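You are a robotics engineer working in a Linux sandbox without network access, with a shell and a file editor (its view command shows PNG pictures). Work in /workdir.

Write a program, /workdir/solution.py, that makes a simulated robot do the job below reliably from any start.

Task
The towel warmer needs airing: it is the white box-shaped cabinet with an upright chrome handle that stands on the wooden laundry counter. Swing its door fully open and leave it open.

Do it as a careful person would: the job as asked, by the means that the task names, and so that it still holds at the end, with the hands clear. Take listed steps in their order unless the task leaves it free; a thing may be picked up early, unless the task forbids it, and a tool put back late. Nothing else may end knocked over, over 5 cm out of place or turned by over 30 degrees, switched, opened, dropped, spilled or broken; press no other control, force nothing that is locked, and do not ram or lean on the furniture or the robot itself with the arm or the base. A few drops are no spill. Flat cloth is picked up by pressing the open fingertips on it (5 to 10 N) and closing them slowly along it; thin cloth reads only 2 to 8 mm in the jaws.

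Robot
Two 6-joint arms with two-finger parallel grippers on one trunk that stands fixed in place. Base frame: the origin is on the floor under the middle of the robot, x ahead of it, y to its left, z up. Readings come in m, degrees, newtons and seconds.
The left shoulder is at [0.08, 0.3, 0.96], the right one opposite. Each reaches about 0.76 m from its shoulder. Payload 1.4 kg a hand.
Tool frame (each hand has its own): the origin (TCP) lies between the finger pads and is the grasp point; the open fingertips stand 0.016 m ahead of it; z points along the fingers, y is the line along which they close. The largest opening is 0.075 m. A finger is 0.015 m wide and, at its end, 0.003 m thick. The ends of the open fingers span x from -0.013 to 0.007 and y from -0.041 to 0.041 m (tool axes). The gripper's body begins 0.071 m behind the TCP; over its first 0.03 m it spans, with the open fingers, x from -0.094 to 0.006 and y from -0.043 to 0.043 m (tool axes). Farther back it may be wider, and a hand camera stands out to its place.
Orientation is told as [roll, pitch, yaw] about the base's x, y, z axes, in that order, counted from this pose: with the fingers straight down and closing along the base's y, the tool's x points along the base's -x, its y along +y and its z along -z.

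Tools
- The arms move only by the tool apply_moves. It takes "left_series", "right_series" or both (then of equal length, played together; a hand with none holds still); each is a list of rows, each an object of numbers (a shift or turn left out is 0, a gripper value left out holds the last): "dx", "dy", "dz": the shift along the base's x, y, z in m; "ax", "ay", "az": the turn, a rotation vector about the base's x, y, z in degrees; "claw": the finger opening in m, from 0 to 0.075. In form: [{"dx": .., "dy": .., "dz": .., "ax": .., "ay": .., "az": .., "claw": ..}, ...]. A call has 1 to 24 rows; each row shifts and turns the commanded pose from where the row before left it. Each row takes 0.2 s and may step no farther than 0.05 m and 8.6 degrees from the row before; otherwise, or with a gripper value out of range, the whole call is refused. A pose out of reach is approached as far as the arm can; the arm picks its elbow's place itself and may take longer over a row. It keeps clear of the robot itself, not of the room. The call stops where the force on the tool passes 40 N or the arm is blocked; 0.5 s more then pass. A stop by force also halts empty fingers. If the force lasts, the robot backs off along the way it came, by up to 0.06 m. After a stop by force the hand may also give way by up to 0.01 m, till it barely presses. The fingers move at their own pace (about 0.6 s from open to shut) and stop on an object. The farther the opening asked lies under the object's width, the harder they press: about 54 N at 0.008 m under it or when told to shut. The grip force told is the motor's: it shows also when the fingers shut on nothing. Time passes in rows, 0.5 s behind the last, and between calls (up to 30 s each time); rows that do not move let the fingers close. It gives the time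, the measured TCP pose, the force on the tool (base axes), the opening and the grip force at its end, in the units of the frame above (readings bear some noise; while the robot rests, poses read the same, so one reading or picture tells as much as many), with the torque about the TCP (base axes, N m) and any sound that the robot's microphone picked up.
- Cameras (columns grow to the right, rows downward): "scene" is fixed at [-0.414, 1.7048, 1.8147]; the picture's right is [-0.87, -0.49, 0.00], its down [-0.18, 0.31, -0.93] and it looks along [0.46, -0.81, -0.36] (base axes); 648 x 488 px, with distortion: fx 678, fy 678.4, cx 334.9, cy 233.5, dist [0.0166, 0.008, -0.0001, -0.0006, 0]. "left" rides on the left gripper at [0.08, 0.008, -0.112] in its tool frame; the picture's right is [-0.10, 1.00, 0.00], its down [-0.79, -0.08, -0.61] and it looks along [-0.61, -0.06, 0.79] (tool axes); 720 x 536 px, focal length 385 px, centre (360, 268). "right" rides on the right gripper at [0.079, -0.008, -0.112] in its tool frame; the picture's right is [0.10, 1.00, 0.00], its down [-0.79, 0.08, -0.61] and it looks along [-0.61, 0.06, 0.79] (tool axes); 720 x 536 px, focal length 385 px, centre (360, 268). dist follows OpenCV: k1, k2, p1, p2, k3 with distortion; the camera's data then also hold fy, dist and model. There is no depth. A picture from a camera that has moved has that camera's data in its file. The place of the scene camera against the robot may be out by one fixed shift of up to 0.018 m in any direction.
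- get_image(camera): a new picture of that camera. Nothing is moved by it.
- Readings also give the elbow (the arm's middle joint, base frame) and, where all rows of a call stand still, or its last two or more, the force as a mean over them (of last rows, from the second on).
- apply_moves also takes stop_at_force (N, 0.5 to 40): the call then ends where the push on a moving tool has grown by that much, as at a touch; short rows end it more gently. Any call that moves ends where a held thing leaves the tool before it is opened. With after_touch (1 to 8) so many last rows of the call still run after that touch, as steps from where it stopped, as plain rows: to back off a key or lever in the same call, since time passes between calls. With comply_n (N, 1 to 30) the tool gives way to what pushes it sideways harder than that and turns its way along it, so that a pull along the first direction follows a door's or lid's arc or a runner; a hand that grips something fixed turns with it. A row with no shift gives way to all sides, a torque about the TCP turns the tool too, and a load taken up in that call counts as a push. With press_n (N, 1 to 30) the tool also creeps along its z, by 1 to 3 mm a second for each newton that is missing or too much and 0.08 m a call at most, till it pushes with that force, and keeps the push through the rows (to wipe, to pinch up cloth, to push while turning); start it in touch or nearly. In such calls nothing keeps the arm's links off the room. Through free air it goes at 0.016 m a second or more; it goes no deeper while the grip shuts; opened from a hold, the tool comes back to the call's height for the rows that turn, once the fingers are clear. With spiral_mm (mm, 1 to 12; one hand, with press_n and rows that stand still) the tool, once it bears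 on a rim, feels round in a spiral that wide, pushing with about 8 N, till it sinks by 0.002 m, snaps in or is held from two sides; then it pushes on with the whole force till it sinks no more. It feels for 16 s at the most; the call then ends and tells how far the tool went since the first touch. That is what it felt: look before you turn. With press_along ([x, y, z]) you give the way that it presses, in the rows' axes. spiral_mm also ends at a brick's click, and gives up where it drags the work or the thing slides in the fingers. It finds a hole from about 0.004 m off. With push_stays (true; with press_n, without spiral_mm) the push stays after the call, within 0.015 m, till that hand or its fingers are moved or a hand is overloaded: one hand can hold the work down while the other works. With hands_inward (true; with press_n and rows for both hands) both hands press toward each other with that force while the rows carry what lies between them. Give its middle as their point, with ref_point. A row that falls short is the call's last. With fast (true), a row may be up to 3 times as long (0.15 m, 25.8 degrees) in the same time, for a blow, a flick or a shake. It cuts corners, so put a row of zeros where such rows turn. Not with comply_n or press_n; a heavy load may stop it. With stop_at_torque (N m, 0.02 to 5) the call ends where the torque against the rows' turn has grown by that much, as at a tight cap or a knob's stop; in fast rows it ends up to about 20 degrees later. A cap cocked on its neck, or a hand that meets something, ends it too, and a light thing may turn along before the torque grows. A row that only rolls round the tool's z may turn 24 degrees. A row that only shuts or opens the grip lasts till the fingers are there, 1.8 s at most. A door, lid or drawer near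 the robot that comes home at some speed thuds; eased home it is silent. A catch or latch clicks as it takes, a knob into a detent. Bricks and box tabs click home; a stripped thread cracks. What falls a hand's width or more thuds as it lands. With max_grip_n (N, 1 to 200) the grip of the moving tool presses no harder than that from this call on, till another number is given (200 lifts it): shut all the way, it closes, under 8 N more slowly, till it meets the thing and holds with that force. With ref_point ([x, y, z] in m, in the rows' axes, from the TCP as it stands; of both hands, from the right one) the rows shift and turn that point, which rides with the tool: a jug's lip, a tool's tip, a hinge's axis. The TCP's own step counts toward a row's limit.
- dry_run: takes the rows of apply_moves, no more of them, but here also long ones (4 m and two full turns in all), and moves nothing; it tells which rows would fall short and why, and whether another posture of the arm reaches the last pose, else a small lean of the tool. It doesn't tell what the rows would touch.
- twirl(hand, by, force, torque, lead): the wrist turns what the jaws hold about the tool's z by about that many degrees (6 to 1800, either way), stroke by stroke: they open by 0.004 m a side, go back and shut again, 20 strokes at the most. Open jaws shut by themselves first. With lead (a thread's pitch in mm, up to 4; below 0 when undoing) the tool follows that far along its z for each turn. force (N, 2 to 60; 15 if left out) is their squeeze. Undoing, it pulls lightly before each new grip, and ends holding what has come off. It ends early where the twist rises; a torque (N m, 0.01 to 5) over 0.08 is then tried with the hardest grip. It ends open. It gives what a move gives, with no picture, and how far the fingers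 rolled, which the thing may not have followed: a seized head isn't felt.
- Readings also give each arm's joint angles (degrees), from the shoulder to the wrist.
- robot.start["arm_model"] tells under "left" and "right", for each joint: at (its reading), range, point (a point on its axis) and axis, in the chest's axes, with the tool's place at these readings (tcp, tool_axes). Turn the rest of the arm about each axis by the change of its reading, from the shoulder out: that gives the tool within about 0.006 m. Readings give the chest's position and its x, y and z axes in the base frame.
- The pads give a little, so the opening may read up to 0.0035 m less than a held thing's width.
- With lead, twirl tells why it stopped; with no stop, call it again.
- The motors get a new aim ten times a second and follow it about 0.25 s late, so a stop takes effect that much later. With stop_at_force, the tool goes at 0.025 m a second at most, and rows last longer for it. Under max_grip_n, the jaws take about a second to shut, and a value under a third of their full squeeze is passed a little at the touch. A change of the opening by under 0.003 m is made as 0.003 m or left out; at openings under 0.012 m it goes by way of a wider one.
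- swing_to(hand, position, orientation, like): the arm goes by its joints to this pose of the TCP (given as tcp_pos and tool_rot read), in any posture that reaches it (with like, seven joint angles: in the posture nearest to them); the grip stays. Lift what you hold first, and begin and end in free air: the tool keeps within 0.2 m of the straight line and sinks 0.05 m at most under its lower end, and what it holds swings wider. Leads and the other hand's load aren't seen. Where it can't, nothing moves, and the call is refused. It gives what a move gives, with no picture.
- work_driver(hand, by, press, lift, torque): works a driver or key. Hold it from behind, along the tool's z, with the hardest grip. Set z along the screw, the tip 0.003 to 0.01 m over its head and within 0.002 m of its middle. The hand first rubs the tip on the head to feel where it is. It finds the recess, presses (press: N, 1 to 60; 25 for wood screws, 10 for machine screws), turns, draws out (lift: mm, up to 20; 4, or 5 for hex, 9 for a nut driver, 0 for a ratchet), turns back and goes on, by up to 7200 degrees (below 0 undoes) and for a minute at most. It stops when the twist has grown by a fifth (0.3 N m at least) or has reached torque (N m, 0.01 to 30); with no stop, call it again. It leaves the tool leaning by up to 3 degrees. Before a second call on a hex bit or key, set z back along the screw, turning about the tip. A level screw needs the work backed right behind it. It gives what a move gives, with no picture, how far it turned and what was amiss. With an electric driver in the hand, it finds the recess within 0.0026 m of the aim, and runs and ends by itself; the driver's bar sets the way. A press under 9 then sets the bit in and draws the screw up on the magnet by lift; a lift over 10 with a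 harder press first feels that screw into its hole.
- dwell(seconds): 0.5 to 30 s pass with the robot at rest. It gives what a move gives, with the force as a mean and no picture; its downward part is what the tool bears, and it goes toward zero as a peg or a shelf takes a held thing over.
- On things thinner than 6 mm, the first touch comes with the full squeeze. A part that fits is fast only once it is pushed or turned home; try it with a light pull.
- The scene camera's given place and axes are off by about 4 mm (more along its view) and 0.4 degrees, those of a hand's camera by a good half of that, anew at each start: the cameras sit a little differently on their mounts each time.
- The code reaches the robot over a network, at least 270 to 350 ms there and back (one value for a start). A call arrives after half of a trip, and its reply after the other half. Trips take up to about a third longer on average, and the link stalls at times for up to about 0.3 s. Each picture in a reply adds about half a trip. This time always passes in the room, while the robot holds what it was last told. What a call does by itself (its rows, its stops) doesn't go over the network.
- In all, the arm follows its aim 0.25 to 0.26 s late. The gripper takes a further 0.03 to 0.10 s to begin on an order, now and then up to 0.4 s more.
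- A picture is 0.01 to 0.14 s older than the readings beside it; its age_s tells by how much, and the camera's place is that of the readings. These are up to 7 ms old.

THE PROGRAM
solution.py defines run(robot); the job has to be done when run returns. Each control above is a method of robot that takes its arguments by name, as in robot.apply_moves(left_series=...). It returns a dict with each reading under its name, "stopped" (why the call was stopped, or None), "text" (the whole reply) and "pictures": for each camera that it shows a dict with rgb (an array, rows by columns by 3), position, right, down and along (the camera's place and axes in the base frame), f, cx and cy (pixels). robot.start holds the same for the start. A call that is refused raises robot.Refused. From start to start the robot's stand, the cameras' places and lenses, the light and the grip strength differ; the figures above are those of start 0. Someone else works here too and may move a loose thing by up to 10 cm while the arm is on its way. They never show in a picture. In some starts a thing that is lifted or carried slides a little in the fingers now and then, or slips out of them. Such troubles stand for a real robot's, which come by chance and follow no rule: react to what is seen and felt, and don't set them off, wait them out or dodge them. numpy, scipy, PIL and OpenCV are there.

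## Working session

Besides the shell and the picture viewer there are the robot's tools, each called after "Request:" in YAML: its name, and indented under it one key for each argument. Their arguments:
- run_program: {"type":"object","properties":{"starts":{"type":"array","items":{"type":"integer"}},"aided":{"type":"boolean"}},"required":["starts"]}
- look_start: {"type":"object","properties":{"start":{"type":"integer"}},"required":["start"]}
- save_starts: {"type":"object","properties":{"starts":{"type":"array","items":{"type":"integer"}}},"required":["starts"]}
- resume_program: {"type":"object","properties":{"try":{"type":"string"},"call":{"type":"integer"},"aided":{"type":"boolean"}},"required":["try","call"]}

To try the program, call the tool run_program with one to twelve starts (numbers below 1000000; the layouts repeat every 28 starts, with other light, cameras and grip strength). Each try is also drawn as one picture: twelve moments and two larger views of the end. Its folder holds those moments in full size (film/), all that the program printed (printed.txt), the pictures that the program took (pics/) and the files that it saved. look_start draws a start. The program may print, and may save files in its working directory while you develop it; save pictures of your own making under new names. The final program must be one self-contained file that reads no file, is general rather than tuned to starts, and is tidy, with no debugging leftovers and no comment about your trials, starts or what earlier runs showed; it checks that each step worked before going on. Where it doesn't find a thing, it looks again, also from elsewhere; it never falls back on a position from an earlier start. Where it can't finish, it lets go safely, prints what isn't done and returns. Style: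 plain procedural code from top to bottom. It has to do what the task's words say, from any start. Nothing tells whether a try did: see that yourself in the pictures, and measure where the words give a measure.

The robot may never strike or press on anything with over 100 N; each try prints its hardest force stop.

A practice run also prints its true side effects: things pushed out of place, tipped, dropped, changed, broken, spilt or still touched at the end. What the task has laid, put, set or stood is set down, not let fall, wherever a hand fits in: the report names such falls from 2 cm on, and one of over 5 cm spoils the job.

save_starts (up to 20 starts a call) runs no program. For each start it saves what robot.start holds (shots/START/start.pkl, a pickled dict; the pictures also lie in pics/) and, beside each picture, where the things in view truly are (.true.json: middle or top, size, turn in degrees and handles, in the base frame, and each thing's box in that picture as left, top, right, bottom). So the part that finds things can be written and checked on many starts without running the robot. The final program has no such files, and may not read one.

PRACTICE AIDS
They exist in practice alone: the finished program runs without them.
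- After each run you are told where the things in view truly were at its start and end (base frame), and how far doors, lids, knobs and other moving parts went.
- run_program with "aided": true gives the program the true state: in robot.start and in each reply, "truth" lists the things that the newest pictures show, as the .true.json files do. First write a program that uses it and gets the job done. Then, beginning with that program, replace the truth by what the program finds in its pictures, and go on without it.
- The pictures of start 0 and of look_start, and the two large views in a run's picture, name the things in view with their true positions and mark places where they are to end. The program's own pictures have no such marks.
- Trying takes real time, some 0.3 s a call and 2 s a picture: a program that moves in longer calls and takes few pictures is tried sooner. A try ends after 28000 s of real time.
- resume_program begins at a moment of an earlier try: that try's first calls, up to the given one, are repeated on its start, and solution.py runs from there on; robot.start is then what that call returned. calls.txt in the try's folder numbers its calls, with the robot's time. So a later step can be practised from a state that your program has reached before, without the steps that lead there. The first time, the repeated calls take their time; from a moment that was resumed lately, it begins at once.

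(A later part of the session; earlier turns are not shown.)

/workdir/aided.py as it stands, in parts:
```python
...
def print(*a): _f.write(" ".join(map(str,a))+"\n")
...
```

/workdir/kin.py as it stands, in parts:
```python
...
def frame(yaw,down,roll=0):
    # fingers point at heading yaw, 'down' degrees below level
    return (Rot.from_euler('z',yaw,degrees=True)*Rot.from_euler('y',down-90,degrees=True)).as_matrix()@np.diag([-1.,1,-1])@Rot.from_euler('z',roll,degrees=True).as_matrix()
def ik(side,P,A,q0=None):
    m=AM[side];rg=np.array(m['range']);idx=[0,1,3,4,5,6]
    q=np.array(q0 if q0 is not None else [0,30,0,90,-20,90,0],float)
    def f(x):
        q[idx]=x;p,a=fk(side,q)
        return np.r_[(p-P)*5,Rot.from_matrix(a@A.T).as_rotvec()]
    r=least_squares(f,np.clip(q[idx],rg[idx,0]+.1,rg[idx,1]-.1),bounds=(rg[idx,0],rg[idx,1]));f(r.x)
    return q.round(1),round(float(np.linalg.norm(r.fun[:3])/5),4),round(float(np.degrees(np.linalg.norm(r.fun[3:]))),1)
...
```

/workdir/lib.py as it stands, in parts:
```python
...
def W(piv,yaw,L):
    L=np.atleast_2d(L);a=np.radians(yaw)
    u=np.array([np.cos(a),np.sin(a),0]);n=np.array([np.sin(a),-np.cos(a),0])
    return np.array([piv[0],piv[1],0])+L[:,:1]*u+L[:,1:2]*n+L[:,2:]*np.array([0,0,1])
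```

```bash
cd /workdir; cat vis2.py; echo ------; cat aided.py
```

```text
import cv2
import numpy as np
from scipy.spatial.transform import Rotation

# The warmer, in the axes of its door: x from the hinge to the free edge, y inward, z up from the handle's middle.
DOOR_BOX = np.array([[0.0015, 0.0, -0.1375], [0.415, 0.029, 0.138]])
BODY_BOX = np.array([[0.0, 0.02, -0.188], [0.4175, 0.31, 0.14]])
ROUNDING = 0.008
GRIP = np.array([0.383, -0.040, 0.0])
BOW = [(0.0, 0.05), (-0.022, 0.05), (-0.037, 0.035), (-0.0405, 0.012)]
BAR_RADIUS, ROSETTE_RADIUS = 0.0042, 0.0097
LOGO = np.array([[x, 0, 0.1] for x in np.linspace(0.113, 0.176, 8)])
PLAIN = np.array([[x, 0, z] for x in np.linspace(0.04, 0.33, 8) for z in np.linspace(-0.105, 0.065, 5)]
                 + [[x, 0, 0.105] for x in (0.05, 0.25, 0.31, 0.37)])


def rod(start, end, count, face_a, face_b, radius):
    """Samples of a rounded edge: point, direction, the normals of its two faces, radius."""
    along = (end - start) / np.linalg.norm(end - start)
    return [np.r_[start + (end - start) * (k + 0.5) / count, along, face_a, face_b, radius] for k in range(count)]


def box_edges(box, counts):
    inner = box + [[ROUNDING], [-ROUNDING]]
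    samples = []
    for axis, count in enumerate(counts):
        a, b = (axis + 1) % 3, (axis + 2) % 3
        for i, j in np.ndindex(2, 2):
            ends = inner.copy()
            ends[:, a], ends[:, b] = inner[i, a], inner[j, b]
            samples += rod(*ends, count, (2 * i - 1) * np.eye(3)[a], (2 * j - 1) * np.eye(3)[b], ROUNDING)
    return samples


def handle_edges():
    bow = np.array([[GRIP[0], y, z] for y, z in BOW + [(y, -z) for y, z in BOW[::-1]]])
    samples = []
    for side in ([1, 0, 0], [-1, 0, 0]):
        for start, end in zip(bow, bow[1:]):
            samples += rod(start, end, 2, side, side, BAR_RADIUS)
    for foot in bow[[0, -1]]:
        for angle in np.radians(range(0, 360, 45)):
            out = np.array([np.cos(angle), 0, np.sin(angle)])
            samples.append(np.r_[foot + ROSETTE_RADIUS * out, np.cross(out, [0, 1, 0]), out, out, 0])
    return samples


DOOR = np.array(box_edges(DOOR_BOX, (16, 0, 12)) + handle_edges())
BODY = np.array(box_edges(BODY_BOX, (12, 12, 12)))
CABINET = np.r_[DOOR[DOOR[:, 1] < 0.01], BODY[(BODY[:, 1] > 0.035) | (BODY[:, 2] < DOOR_BOX[0, 2])]]
POL=True

def edge_view(picture, on_hand):
    """Adds to a picture the distance to its edges, by their direction, and which pixels show the room."""
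    rgb = picture['rgb']
    bright = float(np.percentile(rgb, 90))
    light = 400 * np.log(cv2.GaussianBlur(rgb.astype(np.float32), (0, 0), 1.1) + 0.25 * bright)
    gx, gy = cv2.Sobel(light, cv2.CV_32F, 1, 0), cv2.Sobel(light, cv2.CV_32F, 0, 1)
    channel = np.argmax(gx ** 2 + gy ** 2, axis=2)[..., None]
    gx, gy = (np.take_along_axis(g, channel, 2)[..., 0] for g in (gx, gy))
    seen = np.ones(gx.shape, bool)
    if on_hand:
        dark = cv2.morphologyEx(np.uint8(rgb.max(axis=2) < 0.4 * bright), cv2.MORPH_OPEN, np.ones((5, 5)))
        dark[int(0.8 * len(dark)):] = 1
        parts = cv2.connectedComponents(dark)[1]
        seen = cv2.dilate(np.uint8(parts == parts[-1, 0]), np.ones((11, 11))) == 0
    seen[[0, -1]] = seen[:, [0, -1]] = False
    edges = seen & (cv2.Canny(np.int16(gx), np.int16(gy), 35, 70, L2gradient=True) > 0)
    darker = np.arctan2(-gy, -gx)
    sets = [edges & (np.cos(darker - k * np.pi / 8) > np.cos(np.radians(20))) for k in range(16)] + [edges]
    gaps = np.array([cv2.distanceTransform(np.uint8(~s), cv2.DIST_L2, 5) for s in sets])
    return dict(picture, seen=seen, gaps=gaps)


def pixels(view, points):
    """Row and column of points given in the camera's axes, held within the picture."""
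    depth = np.maximum(points[..., 2], 1e-3)
    x, y = np.clip(points[..., 0] / depth, -3, 3), np.clip(points[..., 1] / depth, -3, 3)
    if view.get('dist') is not None:
        k1, k2, p1, p2, k3 = map(float, view['dist'][:5])
        r2 = np.minimum(x * x + y * y, 1)
        scale = 1 + r2 * (k1 + r2 * (k2 + r2 * k3))
        x, y = (x * scale + 2 * p1 * x * y + p2 * (r2 + 2 * x * x),
                y * scale + 2 * p2 * x * y + p1 * (r2 + 2 * y * y))
    rows, columns = view['seen'].shape
    return (np.clip(view.get('fy', view['f']) * y + view['cy'] + 0.5, 0, rows - 1).astype(int),
            np.clip(view['f'] * x + view['cx'] + 0.5, 0, columns - 1).astype(int))


def evidence(view, poses, model, slack, dbg=False):
    """For door poses (handle's x, y, z, heading, two tilts): per kind of feature, its match and its count in view."""
    turns = Rotation.from_euler('zxy', poses[:, 3:], degrees=True).as_matrix()
    eye = np.float32((view['position'] - poses[:, None, :3]) @ turns + GRIP)
    to_camera = np.float32(turns.transpose(0, 2, 1) @ np.array([view['right'], view['down'], view['along']]).T)
    point, along, face_a, face_b, radius = np.split(np.float32(model), [3, 6, 9, 12], axis=1)
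    chrome = (face_a == face_b).all(axis=1)
    from_front = eye[..., 1] < 0

    ray = point - eye
    outward = np.cross(along, ray)
    outward /= np.copysign(np.linalg.norm(outward, axis=2), (outward * (face_a + face_b)).sum(axis=2))[..., None]
    row, column = pixels(view, (ray + radius * outward) @ to_camera)
    normal = outward @ to_camera
    way = np.rint(np.arctan2(normal[..., 1], normal[..., 0]) * 8 / np.pi).astype(int)
    gap = view['gaps'][way % 16, row, column]
    gap = np.minimum(gap, view['gaps'][(way + 8) % 16, row, column] + np.where(chrome, 0, slack*POL))
    match, seen = 1 / (1 + (gap / slack) ** 2), view['seen'][row, column]
    outline = (ray * face_a).sum(axis=2) * (ray * face_b).sum(axis=2) < 0

    logo, plain = (pixels(view, (np.float32(marks) - eye) @ to_camera) for marks in (LOGO, PLAIN))
    kinds = [(match, seen & outline),
             (match, seen & chrome & from_front),
             (1 / (1 + (view['gaps'][16][logo] / max(slack, 2)) ** 2), view['seen'][logo] & from_front),
             (np.minimum(view['gaps'][16][plain] / 5, 1), view['seen'][plain])]
    if dbg: return row[0],column[0],(kinds[0][1]|kinds[1][1])[0],match[0],logo
    counts = np.transpose([shown.sum(axis=1) for _, shown in kinds])
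    return np.transpose([(value * shown).sum(axis=1) for value, shown in kinds]) / np.maximum(counts, 1), counts


def scores(view, poses, model, slack):
    parts = [evidence(view, poses[k:k + 500], model, slack) for k in range(0, len(poses), 500)]
    return np.concatenate([((match - [0.35, 0.35, 0.35, 0.85]) * counts) @ [1, 1, 2, 2] for match, counts in parts])


def evolve(view, poses, model, low, high, rng, slacks, rounds):
    for slack in slacks:
        score = scores(view, poses, model, slack)
        for _ in range(rounds):
            n = len(poses)
            leaders = poses[np.argsort(-score)[rng.integers(0, n // 4, n)]]
            drift = leaders - poses + rng.permutation(poses) - rng.permutation(poses)
            trials = np.clip(poses + rng.uniform(0.2, 0.9, (n, 1)) * drift, low, high)
            trial_score = scores(view, trials, model, slack)
            better = trial_score > score
            poses[better], score[better] = trials[better], trial_score[better]
    return poses[np.argmax(score)], score.max()

def fit(view, centre, spread, model, count, seed=0, tries=3, pop=120, slacks=(10,6,4,2.5,1.5), rounds=12):
    rng = np.random.default_rng(seed)
    low, high = np.subtract(centre, spread), np.add(centre, spread)
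    res=[]
    for _ in range(tries):
        poses = rng.uniform(low, high, (count, 6))
        poses = poses[np.argsort(-scores(view, poses, model, slacks[0]))[:pop]]
        res.append(evolve(view,poses,model,low,high,rng,slacks,rounds))
    return max(res,key=lambda r:r[1])[0],res

def fmt(view,pose,model):
    m,c=evidence(view,pose[None],model,2)
    return f'{scores(view,pose[None],model,2)[0]:6.1f} '+' '.join(f'{a:.2f}/{b}' for a,b in zip(m[0],c[0]))
def draw(view,pose,model,sc=1,edges=False):
    i,j,s,h,(li,lj)=evidence(view,pose[None],model,1.5,True)
    im=view['rgb'][...,::-1].copy()
    if edges: im[view['gaps'][16]==0]=(255,128,0);im[~view['seen']]//=2
    im=cv2.resize(im,None,fx=sc,fy=sc,interpolation=cv2.INTER_CUBIC)
    for a,b,c in zip(i[s],j[s],h[s]):cv2.circle(im,(int((b+.5)*sc),int((a+.5)*sc)),2,(0,200,0) if c>.45 else (0,0,255),-1)
    for a,b in zip(li[0],lj[0]):cv2.circle(im,(int((b+.5)*sc),int((a+.5)*sc)),1,(255,0,255),-1)
    return im
------
import numpy as np, pickle
from scipy.spatial.transform import Rotation as Rot
np.set_printoptions(precision=4,suppress=True,linewidth=200)
_f=open("trace.txt","w",buffering=1)
def print(*a): _f.write(" ".join(map(str,a))+"\n")
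DOWN=np.diag([-1.,1,-1])
def frame(yaw,down=0):
    return Rot.from_euler('yz',[down-90,yaw],degrees=True).as_matrix()@DOWN
def pose(r,h):
    return np.array(r[h+'_tcp_pos']),Rot.from_euler('xyz',r[h+'_tool_rot'],degrees=True).as_matrix()@DOWN
def W(piv,yaw,L):
    a=np.radians(yaw)
    return np.array([piv[0]+L[0]*np.cos(a)+L[1]*np.sin(a),piv[1]+L[0]*np.sin(a)-L[1]*np.cos(a),L[2]])
def run(robot):
    st={'r':robot.start};aim={h:pose(robot.start,h) for h in('left','right')};log=[]
    def door(r):
        for t in r.get('truth',[]) or []:
            if t['name']=='towel warmer door': return t
    piv=door(robot.start)['pivot']
    def rep(tag,h):
        r=st['r'];p,R=pose(r,h);d=door(r)
        print(tag,r['t'],'err',((p-aim[h][0])*1000).round(),Rot.from_matrix(R@aim[h][1].T).as_rotvec(degrees=True).round(1),'F',r[h+'_ft_force'],'w',r[h+'_width'],'q',r[h+'_joint angles'],'door',d and d['now'],r['stopped'] or '')
    def go(tag,h,pts,step=0.04,claw=None,**kw):
        p,R=aim[h];rows=[]
        for P,A in pts:
            v=Rot.from_matrix(A@R.T).as_rotvec(degrees=True)
            n=int(max(1,np.ceil(np.linalg.norm(P-p)/step),np.ceil(np.linalg.norm(v)/8)))
            rows+=[dict(zip(['dx','dy','dz','ax','ay','az'],map(float,np.r_[(P-p)/n,v/n])))for _ in range(n)]
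            p,R=P,A
        if claw is not None: rows[0]['claw']=claw
        aim[h]=p,R
        for i in range(0,len(rows),24):
            st['r']=robot.apply_moves(**{h+'_series':rows[i:i+24]},**kw)
            if st['r']['stopped']:break
        rep(tag,h)
        if st['r']['stopped']: print(st['r']['text'].split('\n')[0]);aim[h]=pose(st['r'],h)
        return st['r']['stopped']
    def claw(h,w):
        st['r']=robot.apply_moves(**{h+'_series':[{'claw':w}]});rep('claw',h)
    def pic(tag,*cams):
        for c in cams:
            r=robot.get_image(camera=c);d=door(r)
            p=dict(r['pictures'][c]);p.pop('rgb')
            log.append(dict(tag=tag,cam=c,p=p,now=d and d['now'],piv=piv,r={k:v for k,v in st['r'].items() if k not in('pictures','truth')}))
            pickle.dump(log,open('log.pkl','wb'))
    ready={'left':(np.array([0.34,0.28,1.06]),frame(0,25)),'right':(np.array([0.34,-0.28,1.06]),frame(0,25))}
    for h in('right','left'):
        p,R=aim[h]
        go('ready',h,[(np.array([p[0],p[1],max(p[2]+0.02,1.0)]),frame(0,72)),ready[h]])
    pic('ready','scene','right')
    H=W(piv,225,[0.383,0.04,1.08]);A=frame(-25)
    go('look','right',[(H-0.14*A[:,2],frame(-25,15))]);pic('look','right')
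    go('pre','right',[(H-0.055*A[:,2],A)],0.025);pic('pre','right')
    go('in','right',[(H,A)],0.015,claw=0.06)
    claw('right',0)
    go('pull','right',[(W(piv,225-t,[0.383,0.04,1.08]),A) for t in [1,2,3]])
    go('pull','right',[(W(piv,225-t,[0.383,0.04,1.08]),A) for t in np.arange(4,31,2)])
    claw('right',0.036)
    p=aim['right'][0]
    go('out','right',[(p-0.045*A[:,2],A)],0.015);pic('out','right','scene')
    B=frame(40)
    go('round','right',[(W(piv,195,[0.485,0.04,1.1]),frame(0)),(W(piv,195,[0.485,-0.08,1.1]),frame(25))],claw=0);
    go('in','right',[(W(piv,195,[0.36,-0.08,1.1]),B)],0.025)
    go('push','right',[(W(piv,225-t,[0.36,-0.045,1.1]),B) for t in np.arange(30,79,3)])
    p=aim['right'][0]
    go('back','right',[(p-0.08*B[:,2],B),(np.array([0.36,-0.22,1.08]),frame(25,25))]);pic('half','right','scene')
    C=frame(10)
    go('lup','left',[(W(piv,225-78,[0.46,-0.14,1.08]),frame(0,10)),(W(piv,225-78,[0.365,-0.09,1.08]),C)],claw=0)
    go('lpush','left',[(W(piv,225-t,[0.365,-0.04,1.08]),C) for t in np.arange(75,104,2.5)])
    for k in range(3):
        p=pose(st['r'],'left')[0];t0=(225-np.degrees(np.arctan2(p[1]-piv[1],p[0]-piv[0]))+np.degrees(np.arctan2(0.04,0.365)))
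        print('angle',t0)
        go('lfeel','left',[(W(piv,225-t,[0.365,-0.04,1.08]),C) for t in np.linspace(t0,114,5)[1:]],0.0035,stop_at_force=10)
    p=pose(st['r'],'left')[0];t0=(225-np.degrees(np.arctan2(p[1]-piv[1],p[0]-piv[0]))+np.degrees(np.arctan2(0.04,0.365)))
    print('angle',t0)
    p=aim['left'][0]
    go('back','left',[(p-0.08*C[:,2],C),ready['left']]);pic('end','left','right','scene')
```

```bash
cd /workdir; cat t2.py; echo -----; cat t4.py; echo ----; cat data.py; echo ----; cat lib.py; echo ---; cat mont.py; ls; ls runs
```

```text
from vis2 import *;from data import *;from lib import load;import time,os,sys
from multiprocessing import Pool
np.set_printoptions(precision=1,suppress=True,linewidth=200)
cv2.setNumThreads(1)
def one(i):
    s,d=load(i);v=edge_view(s['pictures']['scene'],False);T=truth_pose(d['pivot']);t=time.time()
    p,res=fit(v,[.62,-.2,1.08,230,0,0],[.3,.45,.1,45,0,0],CABINET,15000,tries=4)
    q,r2=fit(v,T,[.04,.04,.04,4,0,0],CABINET,2000,tries=3,slacks=(4,2.5,1.5))
    best=max(r[1] for r in r2)
    return i,(p-T)[:4]*[1000,1000,1000,1],fmt(v,p,CABINET),np.array([r[1]-best for r in res]),(q-T)[:4]*[1000,1000,1000,1],round(time.time()-t,1)
if __name__=='__main__':
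    ids=sorted(map(int,os.listdir('shots')))
    R=Pool(2).map(one,ids)
    for r in R:
        if r[3].max()<-1.5 or np.abs(r[1]).max()>28 or abs(r[1][3])>1.2: print(*r)
    print('share of good tries',np.mean([r[3]>-2 for r in R]),np.std([r[4] for r in R],0),np.mean([r[4] for r in R],0),R[0][-1])
    print(sorted(r[2] for r in R)[:5])
-----
from vis2 import *;from data import *;import time,os,sys
from multiprocessing import Pool
np.set_printoptions(precision=1,suppress=True,linewidth=200)
cv2.setNumThreads(1)
def eul(p):return Rotation.from_euler('zxy',p[3:],degrees=True)
def swung(p,th):
    q=p.copy();q[3]-=th;q[:3]+=eul(q).apply(GRIP)-eul(p).apply(GRIP);return q
def one(run):
    L=runs('runs/'+run);out=[run]
    for l in L:
        hand=l['cam']!='scene';T=truth_pose(l['piv']);v=edge_view(l['p'],hand);K=[1000,1000,1000]
        if l['tag']=='ready' and not hand:
            S=fit(v,[.62,-.2,1.08,230,0,0],[.3,.45,.1,45,0,0],CABINET,15000,tries=2)[0]
            out.append(f' scene {(S-T)[:4]*(K+[1])} {fmt(v,S,CABINET)}')
        if not hand:
            th=np.arange(-3,120,.5);P=np.array([swung(S,t) for t in th]);sc=scores(v,P,DOOR,3);k=np.argmax(sc)
            out.append(f"   ang {l['now']} {th[k]} second {sc[np.abs(th-th[k])>6].max():.0f} {fmt(v,P[k],DOOR)}")
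        elif l['cam']=='right' and l['tag'] in('ready','look','pre'):
            if l['tag']=='ready':p,res=fit(v,[.62,-.2,1.08,230,0,0],[.3,.45,.1,45,8,8],CABINET,15000,tries=4)
            else:p,res=fit(v,S,[.05,.05,.05,9,9,9],CABINET,4000,tries=4)
            tcp=np.array(l['r']['right_tcp_pos']);h=tcp+(eul(S)*eul(p).inv()).apply(p[:3]-tcp)
            out.append(f"  {l['tag']} {(h-T[:3])*1000} {(p-T)[3:]} {fmt(v,p,CABINET)} {np.array([r[1] for r in res])-max(r[1] for r in res)}")
    return '\n'.join(out)
if __name__=='__main__':
    for o in Pool(2).map(one,[r for r in sorted(os.listdir('runs')) if r[:3] in('004','005')]):print(o)
----
import glob,pickle,cv2,numpy as np,os
def runs(pat='runs/00[45]_*'):
    out=[]
    for d in sorted(glob.glob('/workdir/'+pat)):
        if not os.path.exists(d+'/log.pkl'):continue
        log=pickle.load(open(d+'/log.pkl','rb'))
        fs=[f for f in sorted(glob.glob(d+'/pics/*.png')) if not os.path.basename(f).startswith('000')]
        assert len(fs)==len(log),(d,len(fs),len(log))
        for f,l in zip(fs,log):
            l['p']['rgb']=cv2.imread(f)[...,::-1].copy();l['f']=f;l['run']=d.split('/')[-1];out.append(l)
    return out
def truth_pose(piv,th=0):
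    a=np.radians(225-th)
    return np.array([piv[0]+.383*np.cos(a)+.04*np.sin(a),piv[1]+.383*np.sin(a)-.04*np.cos(a),1.08,225-th,0,0])
----
import json,pickle,numpy as np,cv2
from scipy.optimize import least_squares
from scipy.spatial.transform import Rotation as Rot
np.set_printoptions(precision=4,suppress=True,linewidth=200)
def load(i):
    s=pickle.load(open(f'/workdir/shots/{i}/start.pkl','rb'))
    t=json.load(open(f'/workdir/shots/{i}/pics/000_scene.true.json'))
    d=[x for x in t['things'] if x['name']=='towel warmer door'][0]
    return s,d
def project(c,P):
    P=np.atleast_2d(P)-c['position']
    z=P@c['along'];x=P@c['right']/z;y=P@c['down']/z
    if c.get('dist') is not None:
        k1,k2,p1,p2,k3=c['dist'];r=x*x+y*y;g=1+r*(k1+r*(k2+r*k3))
        x,y=x*g+2*p1*x*y+p2*(r+2*x*x),y*g+p1*(r+2*y*y)+2*p2*x*y
    return np.stack([c['f']*x+c['cx'],c.get('fy',c['f'])*y+c['cy']],-1)
def W(piv,yaw,L):
    L=np.atleast_2d(L);a=np.radians(yaw)
    u=np.array([np.cos(a),np.sin(a),0]);n=np.array([np.sin(a),-np.cos(a),0])
    return np.array([piv[0],piv[1],0])+L[:,:1]*u+L[:,1:2]*n+L[:,2:]*np.array([0,0,1])
---
import cv2,numpy as np,sys
def mont(files,out,cols=3,scale=1.0,labels=None):
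    ims=[]
    for i,f in enumerate(files):
        im=cv2.imread(f) if isinstance(f,str) else f.copy()
        im=cv2.resize(im,None,fx=scale,fy=scale,interpolation=cv2.INTER_AREA if scale<1 else cv2.INTER_CUBIC)
        if labels: cv2.putText(im,str(labels[i]),(5,20),0,0.7,(0,0,255),2)
        ims.append(im)
    h=max(i.shape[0] for i in ims);w=max(i.shape[1] for i in ims)
    rows=(len(ims)+cols-1)//cols
    M=np.zeros((rows*h,cols*w,3),np.uint8)
    for i,im in enumerate(ims):
        M[i//cols*h:i//cols*h+im.shape[0],i%cols*w:i%cols*w+im.shape[1]]=im
    cv2.imwrite(out,M)
if __name__=='__main__':
    for k in range(4):
        r=range(k*12,min(40,k*12+12))
        mont([f'shots/{i}/pics/000_scene.png' for i in r],f'view/m{k}.png',4,0.75,list(r))
aided.py
cal.py
cal2.py
data.py
dims.pkl
kin.py
lib.py
mont.py
pics
runs
shots
show.py
solution.py
start0
t1.py
t2.py
t3.py
t4.py
t4.txt
tri.py
view
vis.py
vis2.py
003_start1
004_start0
004_start10
004_start23
004_start8
005_start14
005_start17
005_start3
005_start30
005_start32
005_start36
005_start6
005_start9
006_start6
```

View /workdir/runs/005_start14/film.png

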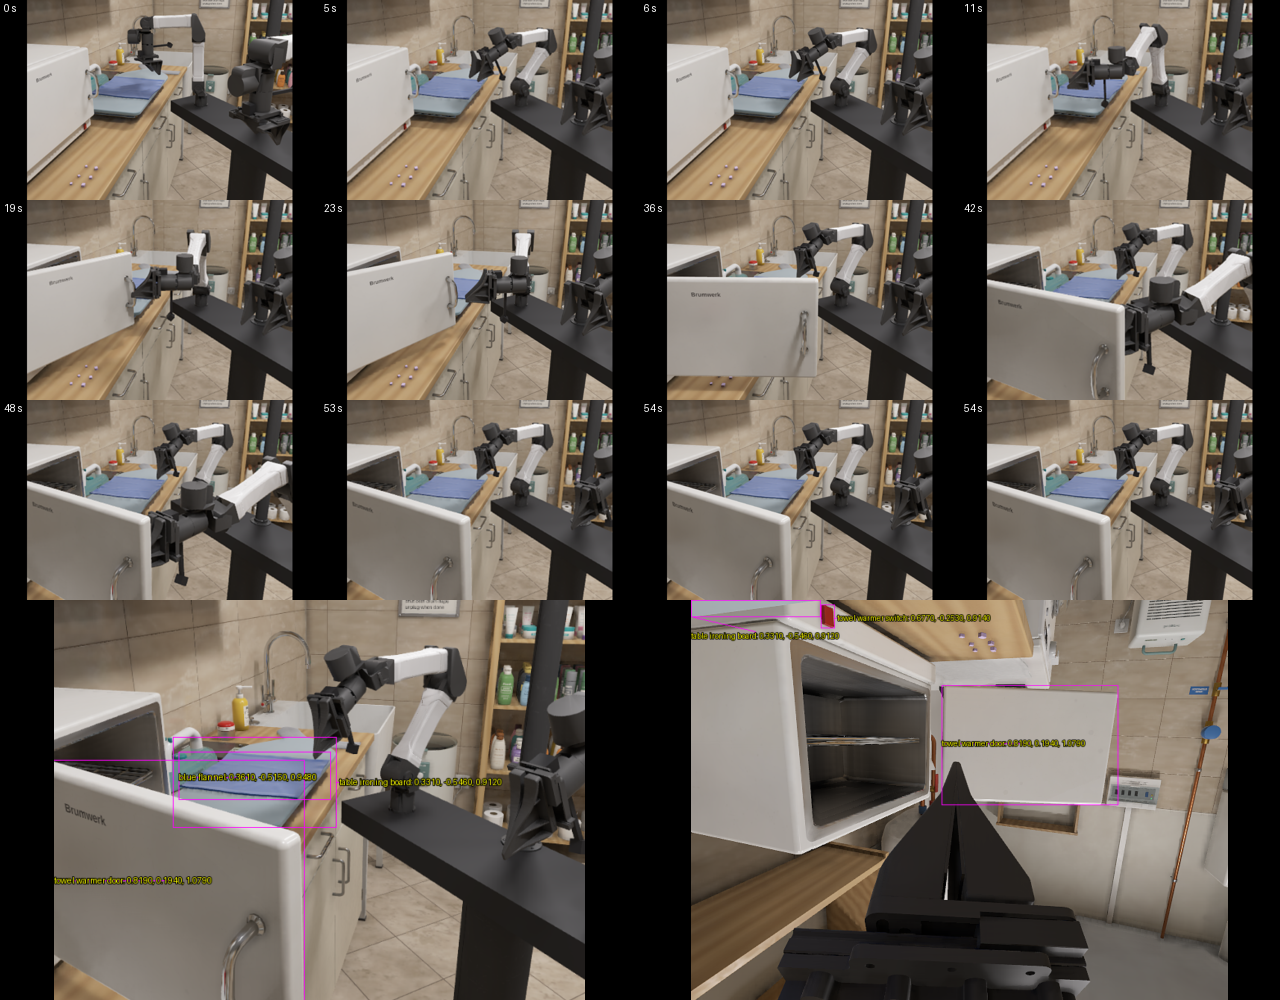

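```bash
cd /workdir; cat runs/005_start14/trace.txt; cat runs/005_start14/printed.txt | head -30; cat kin.py; cat shots/14/pics/000_scene.true.json | head -c 2500
```

```text
ready 2.5 err [ 1. -1. -0.] [-0.4  0.3  0.3] F [2.2, -2.6, 4.7] w 0.075 q [7.0, -44.0, 0.0, 135.8, 23.6, 96.2, 2.5] door 0.0 
ready 5.2 err [0. 0. 2.] [-0.1  0.2 -0.3] F [1.7, 2.1, 3.1] w 0.075 q [7.3, -44.1, 0.0, 135.4, 24.1, 96.3, 3.1] door 0.0 
look 8.1 err [ 1. -2.  1.] [0.  0.2 0.3] F [-5.3, -4.4, -2.8] w 0.075 q [32.1, 3.4, 0.0, 105.7, 7.2, 143.9, 21.7] door 0.0 
pre 10.3 err [-1. -1.  6.] [ 0.4 -0.5 -0.2] F [-0.5, 1.1, 3.3] w 0.075 q [24.2, 13.8, 0.0, 110.4, -34.7, 139.4, 0.3] door 0.0 
in 12.5 err [-3. -0.  3.] [ 0.3 -0.8 -0.3] F [-6.0, -1.8, -0.9] w 0.06 q [18.9, 21.6, 0.0, 101.0, -33.4, 134.1, 0.1] door 0.0 
claw 14.0 err [-3. -1.  2.] [-0.4  0.3 -0. ] F [-4.5, -1.4, -0.6] w 0.0114 q [18.8, 21.6, 0.0, 100.5, -32.0, 133.8, -0.4] door -0.0 
pull 15.4 err [  5. -10.   2.] [-0.5 -0.  -0.6] F [10.4, 0.5, 3.2] w 0.0114 q [20.0, 21.5, 0.0, 100.8, -32.7, 135.6, -0.7] door 0.7 
pull 19.1 err [ -2. -15.   1.] [ 0.1  0.  -3.3] F [-4.0, -6.3, 0.3] w 0.0116 q [43.4, 27.0, 0.0, 92.8, -29.6, 161.7, 0.3] door 27.0 
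claw 20.3 err [-1. -5.  2.] [ 0.1 -0.  -0.5] F [-1.5, -3.3, -0.1] w 0.0355 q [44.0, 27.0, 0.0, 92.8, -29.6, 159.6, 0.3] door 27.1 
out 21.8 err [ 3.  0. -6.] [-0.1  0.4  0.3] F [4.2, 4.3, 0.9] w 0.0355 q [49.4, 25.4, 0.0, 96.3, -30.4, 164.0, 1.0] door 28.1 
round 25.3 err [ 1. -1.  1.] [-0.2 -0.6 -0.3] F [0.2, -0.4, 0.2] w 0.0 q [8.1, -15.7, 0.0, 135.9, -30.6, 73.5, -0.3] door 28.1 
in 27.4 err [-2. -0.  3.] [-0.1 -0.6 -0.3] F [-6.7, -0.2, -0.8] w 0.0 q [4.9, 14.9, 0.0, 105.0, -30.3, 55.2, -0.2] door 28.1 
push 31.6 err [-1. -5.  6.] [ 0.6 -0.4  0. ] F [-12.5, -10.4, -2.6] w 0.0 q [41.5, 47.2, 0.0, 54.8, -12.6, 91.5, 0.2] door 77.7 
back 34.9 err [ 2. -0.  3.] [ 0.5 -0.4  0. ] F [0.8, 1.8, 1.1] w 0.0 q [7.2, -35.1, 0.0, 127.9, 22.6, 73.7, -7.3] door 77.7 
lup 38.6 err [-5. -3. -1.] [-0.2  0.2 -0.8] F [-7.8, 3.0, -1.0] w 0.0 q [30.1, 13.2, 0.0, 112.3, -35.1, 129.2, 0.4] door 77.7 
lpush 41.9 err [-4. -1.  4.] [-0.1 -0.6 -0.1] F [-7.0, 0.5, -1.2] w 0.0 q [3.9, 28.5, 0.0, 90.5, -29.5, 103.8, 0.1] door 102.5 
angle 101.96353305531781
lfeel 46.3 err [-24. -15.   6.] [-0.  -0.3 -0.1] F [0.3, -1.1, 1.1] w 0.0 q [0.7, 37.5, 0.0, 75.5, -23.4, 100.6, 0.0] door 110.0 stopped in row 18 (left hand): the force on the tool changed by as much as was asked; the commanded pose now lies on the row's line, as far along as the tool got
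t: 46.3
angle 109.60859917786804
lfeel 47.7 err [-24. -15.   6.] [-0.  -0.3 -0.1] F [-1.5, -0.3, 0.4] w 0.0 q [0.7, 37.5, 0.0, 75.5, -23.3, 100.6, 0.0] door 110.0 stopped in row 3 (left hand): the force on the tool changed by as much as was asked; the commanded pose now lies on the row's line, as far along as the tool got
t: 47.7
angle 109.59527929972162
lfeel 49.3 err [-24. -15.   6.] [-0.  -0.3 -0.1] F [-0.8, -0.4, 0.7] w 0.0 q [0.7, 37.5, 0.0, 75.5, -23.3, 100.6, 0.0] door 110.0 stopped in row 3 (left hand): the force on the tool changed by as much as was asked; the commanded pose now lies on the row's line, as far along as the tool got
t: 49.3
angle 109.59527929972162
back 52.3 err [1. 1. 3.] [ 0.3 -0.3 -0.1] F [2.1, 2.3, 3.7] w 0.0 q [7.3, -44.2, 0.0, 135.6, 23.4, 96.8, 2.8] door 110.0 
from lib import *
s,_=load(0);AM=s['arm_model'];CH=np.array([0,0,0.96])
def fk(side,q,full=False):
    m=AM[side];R=np.eye(3);t=np.zeros(3);pts=[]
    for a,p,d in zip(m['axis'],m['point'],np.radians(np.array(q)-m['at'])):
        p=np.array(p);pts.append(R@p+t+CH)
        r=Rot.from_rotvec(np.array(a)*d).as_matrix();t=t+R@(p-r@p);R=R@r
    P=R@m['tcp']+t+CH;A=R@np.array(m['tool_axes']).T
    return (P,A,np.array(pts)) if full else (P,A)
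def frame(yaw,down,roll=0):
    # fingers point at heading yaw, 'down' degrees below level
    return (Rot.from_euler('z',yaw,degrees=True)*Rot.from_euler('y',down-90,degrees=True)).as_matrix()@np.diag([-1.,1,-1])@Rot.from_euler('z',roll,degrees=True).as_matrix()
def ik(side,P,A,q0=None):
    m=AM[side];rg=np.array(m['range']);idx=[0,1,3,4,5,6]
    q=np.array(q0 if q0 is not None else [0,30,0,90,-20,90,0],float)
    def f(x):
        q[idx]=x;p,a=fk(side,q)
        return np.r_[(p-P)*5,Rot.from_matrix(a@A.T).as_rotvec()]
    r=least_squares(f,np.clip(q[idx],rg[idx,0]+.1,rg[idx,1]-.1),bounds=(rg[idx,0],rg[idx,1]));f(r.x)
    return q.round(1),round(float(np.linalg.norm(r.fun[:3])/5),4),round(float(np.degrees(np.linalg.norm(r.fun[3:]))),1)
if __name__=='__main__':
    for piv in [(0.955,-0.095),(0.849,-0.06),(0.92,0.011)]:
        print(piv)
        for th,yaw in [(0,-45),(0,-30),(0,-20),(20,-40),(30,-40),(40,-40),(50,-40)]:
            P=W(piv,225-th,[0.383,0.04,1.08])[0]
            print('R',th,yaw,P,ik('right',P,frame(yaw,0)),ik('right',P,frame(yaw,20)))
        for th in [40,60,70,80,90]:
            P=W(piv,225-th,[0.33,-0.04,1.06])[0]
            yaw=np.degrees(np.arctan2(P[1]+.3,P[0]-.06))
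            print('Rp',th,yaw,P,ik('right',P,frame(yaw,0)))
        for th in [60,70,80,90,100,110,114]:
            P=W(piv,225-th,[0.35,-0.04,1.06])[0]
            yaw=np.degrees(np.arctan2(P[1]-.3,P[0]-.06))
            print('Lp',th,yaw,P,ik('left',P,frame(yaw,0)),ik('left',P,frame(20,0)))
{"time_s": 0.0, "things": [{"name": "towel warmer door", "centre": [0.782, -0.147, 1.079], "handles": [[0.621, -0.232, 1.08]], "moves": "turns", "axis": [0.0, 0.0, -1.0], "pivot": [0.92, 0.011, 1.05], "now": 0.0, "shut_open": [0.0, 110.0], "box": [-9, 115, 176, 427]}, {"name": "blue flannel", "centre": [0.361, -0.515, 0.948], "corners": [[0.365, -0.305, 0.949], [0.15, -0.516, 0.949], [0.359, -0.737, 0.948], [0.574, -0.525, 0.95]], "top_z": 0.951, "own_corners": [[0.359, -0.737, 0.948], [0.574, -0.525, 0.95], [0.365, -0.305, 0.949], [0.15, -0.516, 0.949]], "lies_open": 1.0, "box": [159, 185, 337, 243]}, {"name": "table ironing board", "centre": [0.331, -0.546, 0.912], "size": [0.704, 0.3, 0.068], "yaw": -135.0, "tilt": 0, "foot_top_z": [0.877, 0.946], "box": [159, 167, 344, 290]}, {"name": "capsules drawer", "centre": [0.399, -0.519, 0.744], "handles": [[0.248, -0.368, 0.773]], "moves": "slides", "axis": [-0.71, 0.71, 0.0], "now": 0.0, "shut_open": [0.0, 0.37], "box": [280, 246, 343, 398]}, {"name": "iron heat dial", "centre": [0.506, -0.739, 0.959], "handles": [[0.506, -0.739, 0.96]], "moves": "turns", "axis": [0.0, 0.0, -1.0], "pivot": [0.506, -0.739, 0.954], "now": 0.0, "shut_open": [0.0, 270.0], "box": [155, 187, 162, 195]}, {"name": "iron", "centre": [0.516, -0.728, 0.956], "size": [0.28, 0.115, 0.151], "yaw": -135.0, "tilt": 0, "foot_top_z": [0.88, 1.031], "handles": [[0.509, -0.735, 1.009]], "box": [152, 155, 200, 223]}]}
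```

```bash
cd /workdir; export OMP_NUM_THREADS=1; cat > r1.py <<'E'
from kin import *
print(np.array(AM['left']['range']), np.array(AM['left']['point']))
piv=(0.955,-0.095)
for u in (0.35,0.365):
  for z in (1.02,1.08,1.14):
    for yaw,down in ((10,0),(0,0),(10,10),(10,-10),(5,5)):
        best=None
        for th in np.arange(104,135,1):
            q,e,a=ik('left',W(piv,225-th,[u,-0.04,z])[0],frame(yaw,down))
            if e>0.001 or a>0.3:break
            best=th
            if th==110:q110=q
        print(u,z,yaw,down,best,q110)
E
python r1.py
```

```text
[[-148.  173.]
 [ -88.  118.]
 [   0.    0.]
 [   2.  175.]
 [ -88.   88.]
 [   2.  178.]
 [-118.  118.]] [[ 0.06    0.3    -0.0409]
 [ 0.08    0.3001  0.    ]
 [ 0.08    0.3001  0.    ]
 [ 0.1982  0.3006  0.2361]
 [ 0.4407  0.3017  0.1665]
 [ 0.4804  0.3019  0.0927]
 [ 0.4411  0.3015  0.0572]]
0.35 1.02 10 0 118 [ 12.7  55.9   0.   58.  -23.8 112.7   0. ]
0.35 1.02 0 0 119 [  9.9  53.5   0.   62.4 -25.9  99.9  -0. ]
0.35 1.02 10 10 114 [ 12.3  58.6   0.   43.1  -1.  112.    4.1]
0.35 1.02 10 -10 120 [ 12.9  58.    0.   64.  -42.9 112.6  -4.2]
0.35 1.02 5 5 117 [ 11.2  54.8   0.   55.1 -14.7 106.1   1.5]
0.35 1.08 10 0 115 [ 12.7  54.5   0.   46.9 -11.3 112.7   0. ]
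0.35 1.08 0 0 116 [  9.9  51.4   0.   52.4 -13.9  99.9  -0. ]
0.35 1.08 10 10 109 [  9.9  51.4   0.   52.4 -13.9  99.9  -0. ]
0.35 1.08 10 -10 118 [ 12.9  54.    0.   57.6 -32.5 112.6  -4.2]
0.35 1.08 5 5 113 [ 11.2  55.2   0.   40.8  -0.7 106.1   1.5]
0.35 1.14 10 0 110 [ 12.7  64.4   0.   13.7  11.6 112.6  -0.1]
0.35 1.14 0 0 111 [ 9.9 55.6  0.  30.9  3.5 99.9 -0. ]
0.35 1.14 10 10 None [ 9.9 55.6  0.  30.9  3.5 99.9 -0. ]
0.35 1.14 10 -10 114 [ 12.9  53.5   0.   44.8 -19.2 112.6  -4.2]
0.35 1.14 5 5 107 [ 12.9  53.5   0.   44.8 -19.2 112.6  -4.2]
0.365 1.02 10 0 119 [ 11.5  53.2   0.   62.9 -26.1 111.5   0. ]
0.365 1.02 0 0 120 [  8.6  51.2   0.   66.7 -27.9  98.6  -0. ]
0.365 1.02 10 10 115 [ 11.1  55.    0.   49.9  -4.2 110.8   3.8]
0.365 1.02 10 -10 121 [ 11.7  55.7   0.   68.5 -45.  111.4  -4. ]
0.365 1.02 5 5 118 [  9.9  52.1   0.   60.1 -17.  104.9   1.3]
0.365 1.08 10 0 116 [ 11.5  51.1   0.   53.  -14.1 111.5   0. ]
0.365 1.08 0 0 117 [  8.6  48.7   0.   57.4 -16.1  98.6  -0. ]
0.365 1.08 10 10 111 [ 11.1  58.9   0.   28.8  13.  110.8   3.8]
0.365 1.08 10 -10 119 [ 11.7  51.3   0.   62.6 -34.6 111.4  -4. ]
0.365 1.08 5 5 115 [  9.9  51.4   0.   47.7  -3.9 104.9   1.3]
0.365 1.14 10 0 111 [ 11.5  55.    0.   32.1   3.  111.5   0. ]
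0.365 1.14 0 0 113 [ 8.6 50.8  0.  39.9 -0.6 98.6 -0. ]
0.365 1.14 10 10 104 [ 8.6 50.8  0.  39.9 -0.6 98.6 -0. ]
0.365 1.14 10 -10 116 [ 11.7  50.    0.   51.2 -22.  111.4  -4. ]
0.365 1.14 5 5 109 [ 11.7  50.    0.   51.2 -22.  111.4  -4. ]
```

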